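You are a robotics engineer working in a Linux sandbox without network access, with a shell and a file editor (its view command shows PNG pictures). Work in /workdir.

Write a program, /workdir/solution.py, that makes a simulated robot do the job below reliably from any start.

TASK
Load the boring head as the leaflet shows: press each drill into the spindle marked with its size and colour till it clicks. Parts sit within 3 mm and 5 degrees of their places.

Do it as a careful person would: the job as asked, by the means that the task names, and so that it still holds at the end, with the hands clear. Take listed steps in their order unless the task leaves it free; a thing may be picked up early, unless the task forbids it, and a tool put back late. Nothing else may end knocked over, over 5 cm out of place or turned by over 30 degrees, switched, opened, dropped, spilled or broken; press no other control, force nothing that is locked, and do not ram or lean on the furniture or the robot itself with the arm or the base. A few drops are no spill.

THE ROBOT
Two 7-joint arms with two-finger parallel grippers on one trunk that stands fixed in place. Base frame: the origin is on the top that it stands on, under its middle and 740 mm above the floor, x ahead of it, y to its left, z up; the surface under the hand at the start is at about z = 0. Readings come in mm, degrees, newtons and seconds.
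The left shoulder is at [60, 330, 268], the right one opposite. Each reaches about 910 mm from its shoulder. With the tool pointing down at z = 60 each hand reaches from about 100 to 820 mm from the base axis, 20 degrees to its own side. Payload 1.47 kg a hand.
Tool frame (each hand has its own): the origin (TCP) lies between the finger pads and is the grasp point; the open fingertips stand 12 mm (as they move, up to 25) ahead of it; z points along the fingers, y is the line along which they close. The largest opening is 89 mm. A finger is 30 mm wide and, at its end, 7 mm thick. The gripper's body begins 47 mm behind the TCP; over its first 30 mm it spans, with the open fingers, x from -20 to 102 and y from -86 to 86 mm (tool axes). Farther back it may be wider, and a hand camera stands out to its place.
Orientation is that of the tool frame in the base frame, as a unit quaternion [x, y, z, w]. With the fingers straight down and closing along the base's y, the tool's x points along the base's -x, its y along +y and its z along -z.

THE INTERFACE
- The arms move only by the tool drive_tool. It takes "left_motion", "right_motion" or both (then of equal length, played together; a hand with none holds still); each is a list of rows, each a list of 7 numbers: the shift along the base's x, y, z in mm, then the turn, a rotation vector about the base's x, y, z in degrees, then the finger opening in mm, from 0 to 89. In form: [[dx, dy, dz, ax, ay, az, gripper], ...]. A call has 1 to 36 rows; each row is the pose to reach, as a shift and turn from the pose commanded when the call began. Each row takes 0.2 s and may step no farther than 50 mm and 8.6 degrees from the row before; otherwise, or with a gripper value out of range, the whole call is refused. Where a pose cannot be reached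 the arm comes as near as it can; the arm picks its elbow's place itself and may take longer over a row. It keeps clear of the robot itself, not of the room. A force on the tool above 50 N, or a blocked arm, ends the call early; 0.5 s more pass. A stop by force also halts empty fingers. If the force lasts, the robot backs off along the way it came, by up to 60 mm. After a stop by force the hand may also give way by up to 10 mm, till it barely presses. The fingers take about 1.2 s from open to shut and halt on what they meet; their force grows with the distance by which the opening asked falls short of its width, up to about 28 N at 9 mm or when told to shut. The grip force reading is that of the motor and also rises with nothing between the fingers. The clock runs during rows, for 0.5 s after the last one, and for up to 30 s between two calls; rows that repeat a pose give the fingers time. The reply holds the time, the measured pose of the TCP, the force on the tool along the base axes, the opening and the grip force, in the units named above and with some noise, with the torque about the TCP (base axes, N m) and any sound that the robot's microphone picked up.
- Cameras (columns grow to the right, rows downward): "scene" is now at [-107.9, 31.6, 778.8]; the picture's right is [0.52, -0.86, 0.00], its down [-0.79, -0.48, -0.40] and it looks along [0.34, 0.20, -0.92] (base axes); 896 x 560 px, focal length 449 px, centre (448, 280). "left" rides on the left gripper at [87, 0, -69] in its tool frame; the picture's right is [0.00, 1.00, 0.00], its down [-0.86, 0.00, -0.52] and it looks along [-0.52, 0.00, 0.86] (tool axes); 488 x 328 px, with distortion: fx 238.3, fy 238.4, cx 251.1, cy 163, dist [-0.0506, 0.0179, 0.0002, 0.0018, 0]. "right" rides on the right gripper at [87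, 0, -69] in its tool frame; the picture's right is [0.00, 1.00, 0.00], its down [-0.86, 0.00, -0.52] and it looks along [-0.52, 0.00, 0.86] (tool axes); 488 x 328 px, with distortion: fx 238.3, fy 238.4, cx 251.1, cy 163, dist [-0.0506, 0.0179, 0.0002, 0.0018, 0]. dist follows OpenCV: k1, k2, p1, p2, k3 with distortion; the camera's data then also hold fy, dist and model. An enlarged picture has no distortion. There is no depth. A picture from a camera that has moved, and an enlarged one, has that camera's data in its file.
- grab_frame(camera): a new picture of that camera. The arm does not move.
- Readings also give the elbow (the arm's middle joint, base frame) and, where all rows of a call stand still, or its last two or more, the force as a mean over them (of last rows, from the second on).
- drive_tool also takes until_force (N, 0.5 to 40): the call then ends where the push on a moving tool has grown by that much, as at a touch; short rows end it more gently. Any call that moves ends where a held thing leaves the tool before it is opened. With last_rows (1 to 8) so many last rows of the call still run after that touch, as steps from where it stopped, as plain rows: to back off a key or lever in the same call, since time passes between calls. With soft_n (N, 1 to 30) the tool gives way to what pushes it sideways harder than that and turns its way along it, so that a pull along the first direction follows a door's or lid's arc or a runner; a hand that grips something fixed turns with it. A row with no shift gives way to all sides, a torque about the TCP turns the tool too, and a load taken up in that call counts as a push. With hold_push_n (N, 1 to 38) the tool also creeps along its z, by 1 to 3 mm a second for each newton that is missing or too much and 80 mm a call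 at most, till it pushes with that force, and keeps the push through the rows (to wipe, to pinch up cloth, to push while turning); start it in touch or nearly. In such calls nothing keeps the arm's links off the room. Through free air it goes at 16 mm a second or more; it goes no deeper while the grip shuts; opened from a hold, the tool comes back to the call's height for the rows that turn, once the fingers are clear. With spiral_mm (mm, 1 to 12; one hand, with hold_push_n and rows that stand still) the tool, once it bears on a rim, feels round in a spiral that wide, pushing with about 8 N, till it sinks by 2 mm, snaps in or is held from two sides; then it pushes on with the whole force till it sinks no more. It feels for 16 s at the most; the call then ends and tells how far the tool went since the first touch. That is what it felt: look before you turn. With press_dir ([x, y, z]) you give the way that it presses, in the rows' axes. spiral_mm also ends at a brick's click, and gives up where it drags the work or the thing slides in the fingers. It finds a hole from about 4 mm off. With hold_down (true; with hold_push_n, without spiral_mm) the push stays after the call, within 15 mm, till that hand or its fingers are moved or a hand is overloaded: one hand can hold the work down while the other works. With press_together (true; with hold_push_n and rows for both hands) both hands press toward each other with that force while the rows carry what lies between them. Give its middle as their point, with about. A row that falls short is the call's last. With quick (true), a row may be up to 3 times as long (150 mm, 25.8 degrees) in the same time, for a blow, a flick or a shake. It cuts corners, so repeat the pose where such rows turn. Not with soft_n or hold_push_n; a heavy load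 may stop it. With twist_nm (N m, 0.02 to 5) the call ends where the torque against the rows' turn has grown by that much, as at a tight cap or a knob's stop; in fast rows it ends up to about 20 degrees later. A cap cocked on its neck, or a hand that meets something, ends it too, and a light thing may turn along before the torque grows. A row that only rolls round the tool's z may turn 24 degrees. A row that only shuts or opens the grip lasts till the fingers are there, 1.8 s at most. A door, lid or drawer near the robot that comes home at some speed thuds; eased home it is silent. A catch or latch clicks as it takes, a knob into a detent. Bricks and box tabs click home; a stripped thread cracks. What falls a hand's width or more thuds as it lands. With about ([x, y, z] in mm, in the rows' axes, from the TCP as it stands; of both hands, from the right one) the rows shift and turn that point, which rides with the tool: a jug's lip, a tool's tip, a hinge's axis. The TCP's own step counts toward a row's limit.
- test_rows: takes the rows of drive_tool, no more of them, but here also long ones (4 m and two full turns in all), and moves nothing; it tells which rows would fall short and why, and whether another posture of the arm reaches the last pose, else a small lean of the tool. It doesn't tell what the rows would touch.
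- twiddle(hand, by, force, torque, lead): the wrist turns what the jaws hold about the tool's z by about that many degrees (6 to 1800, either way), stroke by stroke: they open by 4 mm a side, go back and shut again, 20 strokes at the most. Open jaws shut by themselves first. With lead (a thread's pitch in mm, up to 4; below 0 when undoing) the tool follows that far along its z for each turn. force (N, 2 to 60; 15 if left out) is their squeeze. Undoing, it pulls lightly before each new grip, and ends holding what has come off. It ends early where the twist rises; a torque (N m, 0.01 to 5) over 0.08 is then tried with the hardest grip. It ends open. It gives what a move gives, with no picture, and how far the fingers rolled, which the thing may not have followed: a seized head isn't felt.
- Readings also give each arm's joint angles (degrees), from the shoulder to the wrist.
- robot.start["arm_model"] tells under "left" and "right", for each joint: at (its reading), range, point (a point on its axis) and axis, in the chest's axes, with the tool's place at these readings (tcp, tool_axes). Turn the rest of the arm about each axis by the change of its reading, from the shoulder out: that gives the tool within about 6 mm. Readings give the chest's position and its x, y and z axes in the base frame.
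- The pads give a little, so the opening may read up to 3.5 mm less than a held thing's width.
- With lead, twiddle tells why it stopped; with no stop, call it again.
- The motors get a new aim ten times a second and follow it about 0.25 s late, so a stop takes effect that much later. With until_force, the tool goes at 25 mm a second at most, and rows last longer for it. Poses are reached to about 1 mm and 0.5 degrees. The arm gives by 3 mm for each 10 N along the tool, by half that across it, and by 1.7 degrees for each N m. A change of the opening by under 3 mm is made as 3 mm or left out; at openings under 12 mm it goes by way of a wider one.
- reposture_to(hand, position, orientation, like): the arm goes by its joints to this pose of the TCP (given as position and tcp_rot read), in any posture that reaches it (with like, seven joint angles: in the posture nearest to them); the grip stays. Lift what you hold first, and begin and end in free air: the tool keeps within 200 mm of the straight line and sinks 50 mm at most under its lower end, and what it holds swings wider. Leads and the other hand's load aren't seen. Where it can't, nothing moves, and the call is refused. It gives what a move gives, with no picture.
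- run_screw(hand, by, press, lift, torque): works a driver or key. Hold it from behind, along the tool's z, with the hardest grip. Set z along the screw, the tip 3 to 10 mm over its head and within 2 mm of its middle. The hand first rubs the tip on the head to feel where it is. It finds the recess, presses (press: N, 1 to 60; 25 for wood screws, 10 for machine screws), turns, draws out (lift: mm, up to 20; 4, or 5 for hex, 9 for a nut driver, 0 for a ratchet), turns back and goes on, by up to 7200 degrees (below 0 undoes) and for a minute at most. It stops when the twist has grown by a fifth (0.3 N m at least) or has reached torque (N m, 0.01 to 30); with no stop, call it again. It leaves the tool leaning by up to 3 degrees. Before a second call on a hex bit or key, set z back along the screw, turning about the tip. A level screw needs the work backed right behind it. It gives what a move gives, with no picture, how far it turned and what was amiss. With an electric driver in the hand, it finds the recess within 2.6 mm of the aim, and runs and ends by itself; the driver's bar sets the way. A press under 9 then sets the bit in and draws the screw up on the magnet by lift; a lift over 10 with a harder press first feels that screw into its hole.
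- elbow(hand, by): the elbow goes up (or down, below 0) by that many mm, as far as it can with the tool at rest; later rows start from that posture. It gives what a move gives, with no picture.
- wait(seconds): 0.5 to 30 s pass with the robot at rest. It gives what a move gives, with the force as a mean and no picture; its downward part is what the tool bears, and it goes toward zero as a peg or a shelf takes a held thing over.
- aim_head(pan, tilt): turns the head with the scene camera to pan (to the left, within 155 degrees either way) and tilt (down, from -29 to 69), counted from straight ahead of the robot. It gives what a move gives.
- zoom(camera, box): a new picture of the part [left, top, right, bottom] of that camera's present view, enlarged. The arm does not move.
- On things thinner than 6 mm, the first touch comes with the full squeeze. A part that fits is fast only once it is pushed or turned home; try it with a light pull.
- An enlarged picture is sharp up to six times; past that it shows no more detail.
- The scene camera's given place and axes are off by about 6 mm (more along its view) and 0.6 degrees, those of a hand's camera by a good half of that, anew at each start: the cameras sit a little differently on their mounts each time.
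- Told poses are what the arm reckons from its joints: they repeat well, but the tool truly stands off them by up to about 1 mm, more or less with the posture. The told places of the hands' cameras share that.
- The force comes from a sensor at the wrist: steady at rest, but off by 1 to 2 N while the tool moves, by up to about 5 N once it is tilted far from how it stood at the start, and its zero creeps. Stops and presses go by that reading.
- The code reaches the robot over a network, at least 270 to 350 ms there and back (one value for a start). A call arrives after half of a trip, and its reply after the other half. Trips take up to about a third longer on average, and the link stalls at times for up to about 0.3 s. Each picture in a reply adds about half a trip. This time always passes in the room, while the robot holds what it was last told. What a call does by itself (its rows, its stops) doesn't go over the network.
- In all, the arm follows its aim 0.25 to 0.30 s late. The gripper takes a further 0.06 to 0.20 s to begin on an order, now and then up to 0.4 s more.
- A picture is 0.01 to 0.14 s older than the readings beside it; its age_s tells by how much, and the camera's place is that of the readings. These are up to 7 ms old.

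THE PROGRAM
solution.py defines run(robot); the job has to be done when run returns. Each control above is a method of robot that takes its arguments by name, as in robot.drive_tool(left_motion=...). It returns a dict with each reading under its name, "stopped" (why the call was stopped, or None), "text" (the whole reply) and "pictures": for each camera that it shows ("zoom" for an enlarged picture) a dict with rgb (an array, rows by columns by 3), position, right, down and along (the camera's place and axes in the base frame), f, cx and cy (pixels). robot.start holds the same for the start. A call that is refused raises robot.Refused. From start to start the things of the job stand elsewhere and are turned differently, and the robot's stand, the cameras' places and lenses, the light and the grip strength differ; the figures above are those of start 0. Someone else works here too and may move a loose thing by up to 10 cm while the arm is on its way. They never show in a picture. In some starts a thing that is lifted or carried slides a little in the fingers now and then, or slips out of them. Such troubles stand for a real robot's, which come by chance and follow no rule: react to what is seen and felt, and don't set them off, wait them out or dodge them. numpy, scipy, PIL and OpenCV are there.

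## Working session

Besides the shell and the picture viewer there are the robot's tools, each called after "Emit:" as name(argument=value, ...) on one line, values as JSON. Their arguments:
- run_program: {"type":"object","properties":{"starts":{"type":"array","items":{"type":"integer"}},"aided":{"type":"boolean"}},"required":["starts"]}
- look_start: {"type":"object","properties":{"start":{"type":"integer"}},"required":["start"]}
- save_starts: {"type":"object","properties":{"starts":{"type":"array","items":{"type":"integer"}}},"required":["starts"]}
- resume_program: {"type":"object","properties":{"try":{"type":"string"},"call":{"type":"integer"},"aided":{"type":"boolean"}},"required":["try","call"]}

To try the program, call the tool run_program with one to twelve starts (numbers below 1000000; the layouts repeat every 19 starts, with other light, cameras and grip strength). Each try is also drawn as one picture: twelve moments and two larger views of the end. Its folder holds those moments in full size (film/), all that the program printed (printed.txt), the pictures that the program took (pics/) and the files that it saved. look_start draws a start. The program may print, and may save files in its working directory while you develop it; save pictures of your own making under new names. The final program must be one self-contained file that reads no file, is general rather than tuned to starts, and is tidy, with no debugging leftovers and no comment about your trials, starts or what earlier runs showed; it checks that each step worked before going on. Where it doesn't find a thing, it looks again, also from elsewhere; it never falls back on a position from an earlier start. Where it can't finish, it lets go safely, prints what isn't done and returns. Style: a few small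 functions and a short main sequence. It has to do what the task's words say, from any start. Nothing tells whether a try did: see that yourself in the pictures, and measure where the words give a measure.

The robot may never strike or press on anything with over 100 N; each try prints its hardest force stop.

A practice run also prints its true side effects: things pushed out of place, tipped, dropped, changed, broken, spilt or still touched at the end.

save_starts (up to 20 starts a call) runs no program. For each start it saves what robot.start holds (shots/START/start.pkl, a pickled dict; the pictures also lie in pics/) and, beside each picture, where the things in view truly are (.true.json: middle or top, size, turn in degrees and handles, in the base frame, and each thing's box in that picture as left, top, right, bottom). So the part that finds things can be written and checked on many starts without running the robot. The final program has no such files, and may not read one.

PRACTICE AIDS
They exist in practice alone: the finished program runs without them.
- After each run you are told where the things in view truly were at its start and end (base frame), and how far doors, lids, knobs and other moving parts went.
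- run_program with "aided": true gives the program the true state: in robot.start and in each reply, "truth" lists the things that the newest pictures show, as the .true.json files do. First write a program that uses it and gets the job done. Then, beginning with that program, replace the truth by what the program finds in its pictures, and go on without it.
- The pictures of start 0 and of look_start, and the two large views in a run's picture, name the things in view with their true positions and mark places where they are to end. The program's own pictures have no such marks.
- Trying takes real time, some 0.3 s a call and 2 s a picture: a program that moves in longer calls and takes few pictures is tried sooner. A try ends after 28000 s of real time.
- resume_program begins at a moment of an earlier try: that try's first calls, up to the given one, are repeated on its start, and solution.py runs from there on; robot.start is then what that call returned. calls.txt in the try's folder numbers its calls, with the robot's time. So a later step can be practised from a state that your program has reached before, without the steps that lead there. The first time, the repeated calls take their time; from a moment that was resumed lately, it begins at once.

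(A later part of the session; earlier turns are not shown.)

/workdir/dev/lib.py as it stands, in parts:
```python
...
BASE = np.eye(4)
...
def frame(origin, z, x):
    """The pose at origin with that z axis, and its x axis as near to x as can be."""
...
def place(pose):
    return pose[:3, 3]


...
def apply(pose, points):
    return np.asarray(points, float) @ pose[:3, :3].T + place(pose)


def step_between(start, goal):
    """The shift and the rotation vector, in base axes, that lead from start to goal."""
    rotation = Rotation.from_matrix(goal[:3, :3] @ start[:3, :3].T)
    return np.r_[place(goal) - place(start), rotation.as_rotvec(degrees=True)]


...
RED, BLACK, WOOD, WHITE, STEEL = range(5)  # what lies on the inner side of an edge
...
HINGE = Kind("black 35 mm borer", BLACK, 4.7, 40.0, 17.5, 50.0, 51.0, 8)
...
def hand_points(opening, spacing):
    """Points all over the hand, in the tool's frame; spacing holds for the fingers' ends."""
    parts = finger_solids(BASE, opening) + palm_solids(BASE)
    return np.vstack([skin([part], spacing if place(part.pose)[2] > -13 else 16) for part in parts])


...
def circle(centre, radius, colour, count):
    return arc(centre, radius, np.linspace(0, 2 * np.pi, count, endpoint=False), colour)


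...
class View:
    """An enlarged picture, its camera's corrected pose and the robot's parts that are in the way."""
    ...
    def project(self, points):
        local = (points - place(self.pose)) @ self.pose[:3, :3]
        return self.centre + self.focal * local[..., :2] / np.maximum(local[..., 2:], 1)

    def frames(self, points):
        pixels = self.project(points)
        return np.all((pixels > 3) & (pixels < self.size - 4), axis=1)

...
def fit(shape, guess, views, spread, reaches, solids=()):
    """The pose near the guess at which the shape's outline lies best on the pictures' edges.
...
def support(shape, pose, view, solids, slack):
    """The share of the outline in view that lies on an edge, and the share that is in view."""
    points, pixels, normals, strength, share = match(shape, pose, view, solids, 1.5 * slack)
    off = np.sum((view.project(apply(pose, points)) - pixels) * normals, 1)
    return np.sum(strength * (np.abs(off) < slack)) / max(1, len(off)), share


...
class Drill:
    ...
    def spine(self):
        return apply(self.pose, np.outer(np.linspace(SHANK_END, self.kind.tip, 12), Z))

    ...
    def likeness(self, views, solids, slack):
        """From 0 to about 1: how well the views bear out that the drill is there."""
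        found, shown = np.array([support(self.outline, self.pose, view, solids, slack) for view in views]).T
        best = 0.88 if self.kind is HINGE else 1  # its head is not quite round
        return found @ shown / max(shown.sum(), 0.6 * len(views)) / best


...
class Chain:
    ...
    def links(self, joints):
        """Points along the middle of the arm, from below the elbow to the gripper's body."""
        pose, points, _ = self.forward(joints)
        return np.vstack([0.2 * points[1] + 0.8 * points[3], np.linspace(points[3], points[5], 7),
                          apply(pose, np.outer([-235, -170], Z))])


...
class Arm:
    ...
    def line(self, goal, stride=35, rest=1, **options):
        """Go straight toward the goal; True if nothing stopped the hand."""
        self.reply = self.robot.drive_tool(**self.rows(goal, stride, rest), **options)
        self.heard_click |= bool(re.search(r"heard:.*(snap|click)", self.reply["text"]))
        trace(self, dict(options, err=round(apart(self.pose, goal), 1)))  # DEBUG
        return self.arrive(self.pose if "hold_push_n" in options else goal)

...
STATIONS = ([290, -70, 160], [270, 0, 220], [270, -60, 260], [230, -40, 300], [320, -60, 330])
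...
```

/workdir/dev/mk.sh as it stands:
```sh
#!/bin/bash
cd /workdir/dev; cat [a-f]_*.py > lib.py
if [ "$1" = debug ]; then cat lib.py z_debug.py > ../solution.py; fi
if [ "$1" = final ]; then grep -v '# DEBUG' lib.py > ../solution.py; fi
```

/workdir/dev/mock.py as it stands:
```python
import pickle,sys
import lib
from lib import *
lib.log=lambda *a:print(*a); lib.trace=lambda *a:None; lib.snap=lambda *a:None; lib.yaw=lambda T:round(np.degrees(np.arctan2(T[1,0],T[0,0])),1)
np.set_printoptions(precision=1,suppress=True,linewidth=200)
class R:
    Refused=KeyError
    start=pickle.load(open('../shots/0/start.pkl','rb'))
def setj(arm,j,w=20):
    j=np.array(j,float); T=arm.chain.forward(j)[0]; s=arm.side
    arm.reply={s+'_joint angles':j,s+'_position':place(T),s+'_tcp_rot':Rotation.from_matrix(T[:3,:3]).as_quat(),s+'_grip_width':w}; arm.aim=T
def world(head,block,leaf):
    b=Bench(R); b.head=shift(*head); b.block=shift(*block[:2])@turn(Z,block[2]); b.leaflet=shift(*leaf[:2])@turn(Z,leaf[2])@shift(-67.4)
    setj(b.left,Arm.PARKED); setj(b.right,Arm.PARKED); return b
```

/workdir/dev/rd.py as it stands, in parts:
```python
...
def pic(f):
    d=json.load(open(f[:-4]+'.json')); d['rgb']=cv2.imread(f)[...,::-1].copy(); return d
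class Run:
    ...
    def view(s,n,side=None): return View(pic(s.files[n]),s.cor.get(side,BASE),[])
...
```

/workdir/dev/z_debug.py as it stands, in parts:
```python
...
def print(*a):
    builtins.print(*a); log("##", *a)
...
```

View /workdir/runs/019_start63/film.png

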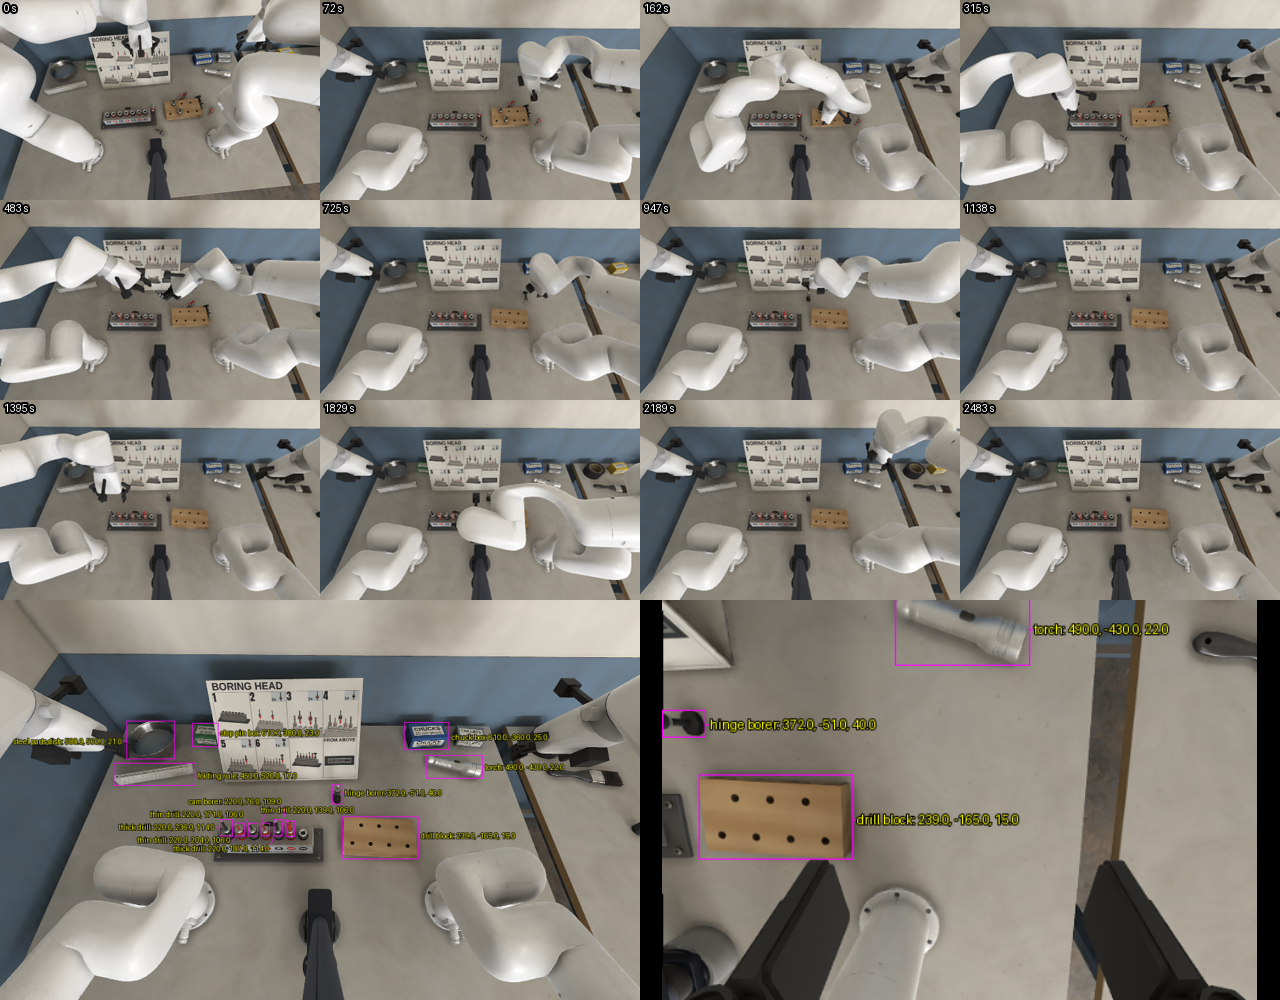

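```bash
cd /workdir/runs && for d in 018_* 019_*; do echo == $d; grep -A9 'pick right black 35' $d/log.txt | grep 'pick\|confirm\|took\|##' | cut -c1-130; grep 'insert 6' $d/log.txt; done 2>/dev/null | head -120; ls 019_start63/pics | head -20
```

```text
== 018_start57
== 018_start58
pick right black 35 mm borer [ 137.7 -151.2   12.5] 20.0 32.0 tilt 12 room 37.5
  confirm black 35 mm borer [ 0.   0.2 -0.6  0.3  0.  -0. ] 0.99
  took right 19.6 20.0
pick right black 35 mm borer [379.5 -57.2  11.4] 10.0 22.0 tilt 0 room 44.5
  confirm black 35 mm borer [ 0.   0.3 -0.3  0.1  0.  -0. ] 1.03
  took right 10.0 10.0
  confirm black 35 mm borer [-0.3  0.3  0.3 -0.3  1.7  0. ] 0.66
  took left 34.0 35.0
  insert 6 left over [-0.4 -0.  14.2] [0.7, -0.2, -1.5]
== 018_start59
pick right black 35 mm borer [127.8  31.1  11.6] 35.0 47.0 tilt 0 room 5.1
  confirm black 35 mm borer [ 0.  -0.2 -0.3  0.4 -0.   0. ] 1.0
  took right 34.7 35.0
pick right black 35 mm borer [400.3 -21.9  12.3] 35.0 47.0 tilt 0 room 18.6
  confirm black 35 mm borer [ 0.  -0.2  0.2 -0.1  0.  -0. ] 0.85
  took right 34.4 35.0
## Spindle 7: the black 35 mm borer slipped in the right hand.
pick right black 35 mm borer [416.5 -30.9  11.9] 35.0 47.0 tilt 0 room 22.2
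  confirm black 35 mm borer [ 0.   0.3 -0.4 -0.3  0.  -0. ] 0.87
  took right 34.7 35.0
pick right black 35 mm borer [ 420.9 -157.9   11.2] 10.0 22.0 tilt 0 room 108.4
  confirm black 35 mm borer [-0.   0.2 -0.1 -1.8  0.  -0. ] 0.96
  took right 9.9 10.0
  confirm black 35 mm borer [ 0.3  0.4  1.3 -1.1  4.9  0. ] 0.66
  took left 34.1 35.0
  insert 6 left over [ 0.5 -0.3  5.7] [0.3, -1.0, 0.4]
== 018_start60
pick right black 35 mm borer [196.4 -62.6  11.8] 35.0 47.0 tilt 0 room 31.6
  confirm black 35 mm borer [-0.   0.4  0.2  0.6 -0.  -0. ] 0.99
  took right 34.8 35.0
pick right black 35 mm borer [ 319.8 -199.6   12. ] 10.0 22.0 tilt 0 room 93.3
  confirm black 35 mm borer [ 0.   0.2 -0.3 -0.1 -0.  -0. ] 0.99
  took right 10.0 10.0
  confirm black 35 mm borer [-1.6 -0.4  0.1 -1.4  1.  -0. ] 0.66
  took left 34.0 35.0
  insert 6 left over [-0.1 -0.7 10.4] [0.0, -0.3, -3.4]
== 018_start65
pick right black 35 mm borer [388.9 -92.1  11.8] 35.0 47.0 tilt 0 room 3.9
  confirm black 35 mm borer [-0.  -0.1  0.2  1.2 -0.   0. ] 0.91
  took right 34.8 35.0
pick right black 35 mm borer [ 439.4 -219.2   12.1] 10.0 22.0 tilt 0 room 27.4
  confirm black 35 mm borer [ 0.  -0.1 -0.5 -0.4 -0.   0. ] 1.01
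  took right 10.0 10.0
  confirm black 35 mm borer [-1.  -0.   0.5 -1.2  1.2  0. ] 0.69
  took left 34.0 35.0
  insert 6 left over [-0.1  0.3  9.6] [2.0, -2.1, -4.6]
== 018_start70
== 019_start57
pick right black 35 mm borer [104.2 -62.   11.5] 35.0 47.0 tilt 0 room 21.8
  confirm black 35 mm borer [ 0.  -0.5 -0.5  0.5  0.   0. ] 0.94
  took right 34.8 35.0
pick right black 35 mm borer [ 319.7 -200.    11.4] 10.0 22.0 tilt 0 room 50.9
  confirm black 35 mm borer [ 0.  -0.  -0.2 -0.2  0.   0. ] 1.06
  took right 10.0 10.0
  confirm black 35 mm borer [ 0.5  0.1  1.8 -1.4  0.7 -0. ] 0.72
  took left 34.0 35.0
  insert 6 left over [0.4 0.1 5.3] [0.3, -0.7, -1.3]
== 019_start61
pick right black 35 mm borer [ 135.7 -176.    11. ] 20.0 32.0 tilt 35 room 5.0
  confirm black 35 mm borer [ 0.  -0.3 -0.1 -1.7  0.   0. ] 0.52
## Spindle 7: the black 35 mm borer is not where it was expected.
pick right black 35 mm borer [ 135.7 -176.2   10.8] 20.0 32.0 tilt 35 room 6.0
  confirm black 35 mm borer [ 0.  -1.2  0.2  3.9  0.   0. ] 0.84
  took right 20.0 20.0
pick right black 35 mm borer [ 361.6 -257.7    7.6] 10.0 22.0 tilt 0 room 83.6
  confirm black 35 mm borer [ 0.   1.3 -1.3  0.5 -0.  -0. ] 1.0
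  took right 10.0 10.0
  confirm black 35 mm borer [ 4.   1.3  2.4 -0.6  2.8  0. ] 0.65
  took left 34.0 35.0
  insert 6 left over [ 0.5 -0.3  4.8] [0.9, -0.2, -0.2]
== 019_start62
pick right black 35 mm borer [269.7  45.6  18.8] 35.0 47.0 tilt 0 room 7.5
  confirm black 35 mm borer [-0.  -0.2 -1.  -0.2 -0.  -0. ] 0.82
  took right 34.8 35.0
pick right black 35 mm borer [ 361.2 -320.7   11.3] 10.0 22.0 tilt 0 room 65.8
  confirm black 35 mm borer [ 0.  -0.4  0.1 -0.2  0.  -0. ] 1.06
  took right 9.9 10.0
  confirm black 35 mm borer [-0.9  1.4  1.5 -1.1  0.8 -0. ] 0.64
  took left 33.9 35.0
  insert 6 left over [-0.  -0.4 10.3] [0.9, -2.0, -4.2]
== 019_start63
pick right black 35 mm borer [ 274.1 -283.7   12.2] 79.0 89 tilt 20 room 5.1
  confirm black 35 mm borer [-0.  -0.3  0.2  0.2  0.  -0. ] 1.08
  took right 80.3 79.0
## Spindle 7: the black 35 mm borer slipped out of the right hand.
pick right black 35 mm borer [ 367.1 -281.4   11.4] 10.0 22.0 tilt 0 room 38.1
  confirm black 35 mm borer [ 0.  -0.3  0.4  0.1  0.  -0. ] 1.04
  took right 9.9 10.0
## Spindle 7: the black 35 mm borer slipped out of the right hand.
pick right black 35 mm borer [ 364.2 -281.7   11.9] 10.0 22.0 tilt 0 room 30.9
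  confirm black 35 mm borer [-0.  -0.4  0.1 -0.3  0.  -0. ] 1.01
  took right 9.9 10.0
## Spindle 7: the black 35 mm borer slipped out of the right hand.
== 019_start64
pick right black 35 mm borer [288.3  -2.1  11.1] 79.0 89 tilt 0 room 2.0
  confirm black 35 mm borer [-0.  -1.2  0.7  0.6 -0.   0. ] 1.11
  took right 79.9 79.0
pick right black 35 mm borer [ 341.  -216.5   11.6] 10.0 22.0 tilt 0 room 77.0
  confirm black 35 mm borer [-0.  -0.2  0.3 -0.4 -0.  -0. ] 1.04
  took right 10.1 10.0
  confirm black 35 mm borer [-0.2 -0.1  1.  -0.4 -0.2 -0. ] 0.64
  took left 34.0 35.0
pick right black 35 mm borer [ 339.8 -220.    11.4] 10.0 22.0 tilt 0 room 87.2
  confirm black 35 mm borer [ 0.  -0.  -0.4  0.7  0.   0. ] 0.93
  took right 10.1 10.0
  confirm black 35 mm borer [-1.1  0.7 -0.1 -0.2 -0.8 -0. ] 0.66
  took left 34.4 35.0
  insert 6 left over [-0.2 -0.6 11.2] [-0.5, -0.4, 0.6]
  insert 6 left over [-0.2  0.   9.2] [0.5, -0.4, -4.1]
== 019_start66
pick right black 35 mm borer [142.6  34.8  12.8] 79.0 89 tilt 0 room 2.1
  confirm black 35 mm borer [ 0.   1.2 -0.1  0.3  0.  -0. ] 1.1
  took right 79.6 79.0
pick right black 35 mm borer [ 440.5 -259.8   12.1] 10.0 22.0 tilt 0 room 57.7
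  confirm black 35 mm borer [ 0.  -0.7  0.3  0.5 -0.  -0. ] 0.86
  took right 10.1 10.0
  confirm black 35 mm borer [-0.2  0.7  0.1 -1.1 -1.4 -0. ] 0.68
  took left 33.9 35.0
000_left.json
000_left.png
000_right.json
000_right.png
000_scene.json
000_scene.png
005_zoom.json
005_zoom.png
006_zoom.json
006_zoom.png
008_zoom.json
008_zoom.png
010_zoom.json
010_zoom.png
012_scene.json
012_scene.png
013_zoom.json
013_zoom.png
016_zoom.json
016_zoom.png
```

```bash
cd /workdir/runs && for d in 019_start62 019_start57 019_start64; do grep -A1 'confirm black 35' $d/log.txt | grep -v '^--' | paste - - | cut -c1-120; echo; done; cat ../dev/sheet.py
```

```text
  confirm black 35 mm borer [-0.  -0.2 -1.  -0.2 -0.  -0. ] 0.82	    pic 25
  confirm black 35 mm borer [ 0.  -0.4  0.1 -0.2  0.  -0. ] 1.06	    pic 26
  confirm black 35 mm borer [-0.9  1.4  1.5 -1.1  0.8 -0. ] 0.64	    pic 28
  confirm black 35 mm borer [ 0.3  0.2  1.2  0.1 -0.3  0. ] 0.93	    pic 29

  confirm black 35 mm borer [ 0.  -0.5 -0.5  0.5  0.   0. ] 0.94	    pic 23
  confirm black 35 mm borer [ 0.  -0.  -0.2 -0.2  0.   0. ] 1.06	    pic 24
  confirm black 35 mm borer [ 0.5  0.1  1.8 -1.4  0.7 -0. ] 0.72	    pic 26
  confirm black 35 mm borer [ 0.5  0.1 -0.1  0.2 -0.4  0. ] 0.89	    pic 27

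  confirm black 35 mm borer [-0.  -1.2  0.7  0.6 -0.   0. ] 1.11	    pic 25
  confirm black 35 mm borer [-0.  -0.2  0.3 -0.4 -0.  -0. ] 1.04	    pic 26
  confirm black 35 mm borer [-0.2 -0.1  1.  -0.4 -0.2 -0. ] 0.64	    pic 28
  confirm black 35 mm borer [ 0.5  0.2  1.  -0.2 -0.8  0. ] 0.87	    pic 29
  confirm black 35 mm borer [ 0.  -0.  -0.4  0.7  0.   0. ] 0.93	    pic 30
  confirm black 35 mm borer [-1.1  0.7 -0.1 -0.2 -0.8 -0. ] 0.66	    pic 32
  confirm black 35 mm borer [-0.1  1.1  0.5  0.3 -0.6 -0. ] 0.92	    pic 33

import sys,cv2,numpy as np,os
out,cols,w=sys.argv[1],int(sys.argv[2]),int(sys.argv[3]); fs=sys.argv[4:]
h=int(w*328/488); ims=[]
for f in fs:
    im=cv2.imread(f); s=min(w/im.shape[1],h/im.shape[0]); im=cv2.resize(im,None,fx=s,fy=s,interpolation=cv2.INTER_AREA if s<1 else cv2.INTER_CUBIC)
    c=np.zeros((h,w,3),'u1'); c[:im.shape[0],:im.shape[1]]=im[:h,:w]
    cv2.putText(c,os.path.basename(f)[:-4],(3,14),0,.5,(0,255,255),1); ims.append(c)
while len(ims)%cols: ims.append(ims[0]*0)
cv2.imwrite(out,np.vstack([np.hstack(ims[i:i+cols]) for i in range(0,len(ims),cols)]))
```

```bash
cd /workdir/runs && python3 ../dev/sheet.py /tmp/s.png 3 488 019_start62/c02[6-9].jpg 019_start57/c02[56].jpg 019_start64/c02[78].jpg 019_start64/c033.jpg
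```

```text
(no output)
```

View /tmp/s.png

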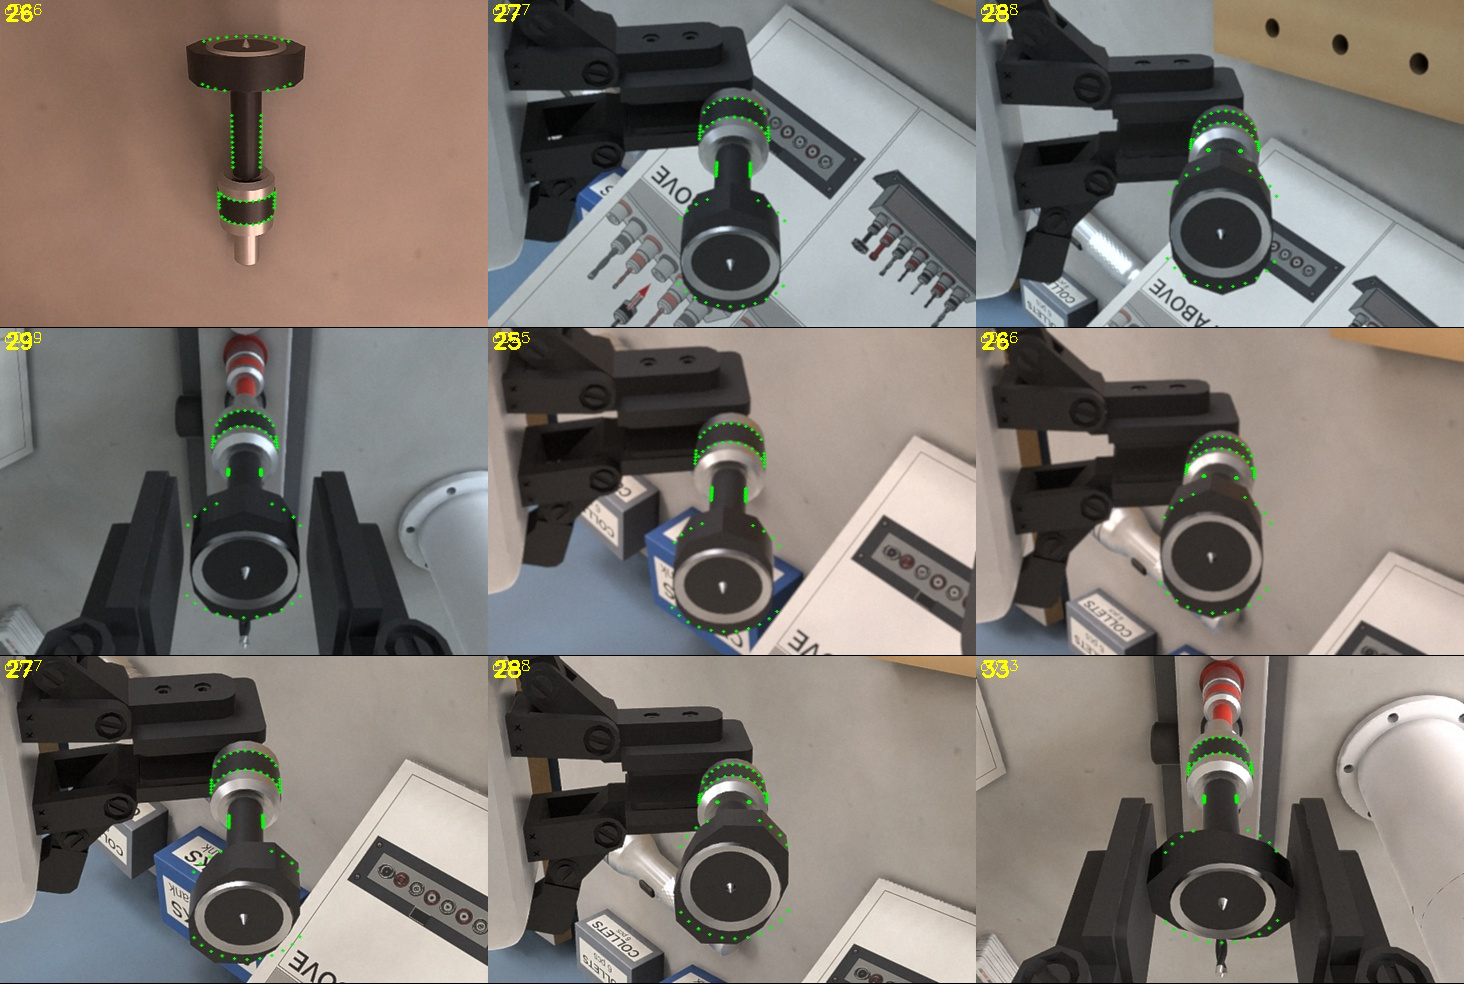

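```bash
cd /workdir/dev && cat > t10.py <<'E'
from rd import *
import lib
def find_n(run,c):
    im=cv2.imread(f'{run.dir}/c{c:03d}.jpg').astype(float)
    return min(run.ns,key=lambda n:np.abs(cv2.resize(cv2.imread(run.files[n]),im.shape[1::-1])-im).mean())
old=lib.drill_outline
def shape(r,z):
    def f(eye):
        o=old(HINGE,eye)[:-19]
        return np.vstack([o,circle(z*Z,r,BLACK,20)])
    return f
for name,cs in (('019_start62',(27,28)),('019_start57',(25,26)),('019_start64',(27,28)),('019_start64',(31,32))):
    run=Run(name); ns=[find_n(run,c) for c in cs]; vs=[run.view(n,'left') for n in ns]
    best=None
    for st in STATIONS:
        d=Drill(HINGE,frame(st,Y+Z,Z))
        if not all(v.frames(d.spine()).mean()>.5 for v in vs): continue
        d.pose=fit(d.outline,d.pose,vs,[3,1,3,.5,6,0],(5,3,1.5,.7)); l=d.likeness(vs,[],.6)
        if best is None or l>best[0]: best=(l,d)
    l,d=best; print(name,ns,l,place(d.pose))
    res=[]
    for r in np.arange(9.6,11.1,.2):
        for z in (48,49,50,51,52):
            p=fit(shape(r,z),d.pose,vs,[3,3,3,6,6,0],(3,1.5,.7,.4))
            res.append((np.mean([support(shape(r,z),p,v,[],.15)[0] for v in vs]),r,z,step_between(d.pose,p)))
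    res.sort(key=lambda a:-a[0])
    for a in res[:4]: print('  %.2f r %.1f z %d'%a[:3],a[3])
E
./mk.sh; python3 t10.py
```

```text
019_start62 [451, 453] 0.6382316520268266 [271.    0.3 219.5]
  0.65 r 9.6 z 49 [-0.1  0.1  0.1 -0.1  0.3 -0.3]
  0.65 r 9.6 z 50 [ 0.2 -0.4 -0.3 -0.1 -0.2  0.2]
  0.62 r 9.6 z 51 [ 0.7 -1.  -0.9 -0.1 -0.7  0.7]
  0.61 r 9.8 z 50 [ 0.4 -0.7 -0.7 -0.1 -0.1  0.1]
019_start57 [386, 388] 0.7176232608881864 [270.2   1.2 220.5]
  0.76 r 9.6 z 49 [-0.1  0.1 -0.1  0.9 -0.6  0.5]
  0.74 r 9.6 z 50 [ 0.4 -0.5 -0.6  0.9 -1.1  1. ]
  0.72 r 9.6 z 48 [-0.4  0.5  0.4  1.  -0.1  0. ]
  0.72 r 9.6 z 51 [ 0.9 -1.  -1.2  0.9 -1.6  1.5]
019_start64 [412, 414] 0.6480425426905806 [270.3   0.9 220. ]
  0.75 r 9.6 z 50 [ 0.1 -0.1 -0.2  1.1  0.  -0. ]
  0.74 r 9.6 z 49 [-0.3  0.4  0.3  1.1  0.5 -0.6]
  0.70 r 9.8 z 49 [-0.1  0.2  0.   1.1  0.7 -0.7]
  0.69 r 9.8 z 50 [ 0.3 -0.4 -0.5  1.1  0.2 -0.2]
019_start64 [459, 461] 0.6770973686467517 [270.4   1.1 219.2]
  0.74 r 9.6 z 50 [ 0.1 -0.3 -0.1 -1.5  0.  -0. ]
  0.74 r 9.6 z 49 [-0.3  0.3  0.4 -1.6  0.5 -0.5]
  0.74 r 9.8 z 49 [-0.1 -0.   0.1 -1.6  0.6 -0.6]
  0.72 r 9.8 z 50 [ 0.3 -0.6 -0.4 -1.5  0.2 -0.1]
```

```bash
cd /workdir/dev && cat > t11.py <<'E'
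from rd import *
outs=[]
for name in ('019_start63','019_start70','018_start60'):
    f=sorted(glob.glob(f'../runs/{name}/pics/*_scene.png'))[1]
    v=View(pic(f),BASE,[])
    xs=np.arange(900,-400,-4.); ys=np.arange(1200,-1200,-4.)
    P=np.stack([*np.meshgrid(xs,ys,indexing='ij'),np.zeros((len(xs),len(ys)))],-1)
    u=v.project(P).astype('f4'); im=cv2.remap(v.picture['rgb'],u[...,0],u[...,1],1)
    for x in range(-400,900,200): cv2.line(im,(0,(900-x)//4),(600,(900-x)//4),(255,255,0),1); cv2.putText(im,str(x),(0,(900-x)//4),0,.4,(255,0,0))
    for y in range(-1000,1200,200): cv2.line(im,((1200-y)//4,0),((1200-y)//4,400),(255,255,0),1); cv2.putText(im,str(y),((1200-y)//4,12),0,.4,(255,0,0))
    outs.append(im)
cv2.imwrite('/tmp/s.png',np.vstack(outs)[...,::-1])
b=world((220,140,0),(250,-165,0),(510,93,0))
for a in (b.left,b.right):
    pts=np.vstack([apply(a.pose,hand_points(90,20)),a.chain.links(a.joints)]); print(place(a.pose),pts.min(0),pts.max(0))
E
python3 t11.py
```

```text
[288.8 437.8 328.9] [-191.1  345.6  312.7] [371.8 529.7 550.3]
[ 288.8 -438.   328.9] [-191.1 -529.9  312.7] [ 371.8 -345.8  550.4]
```

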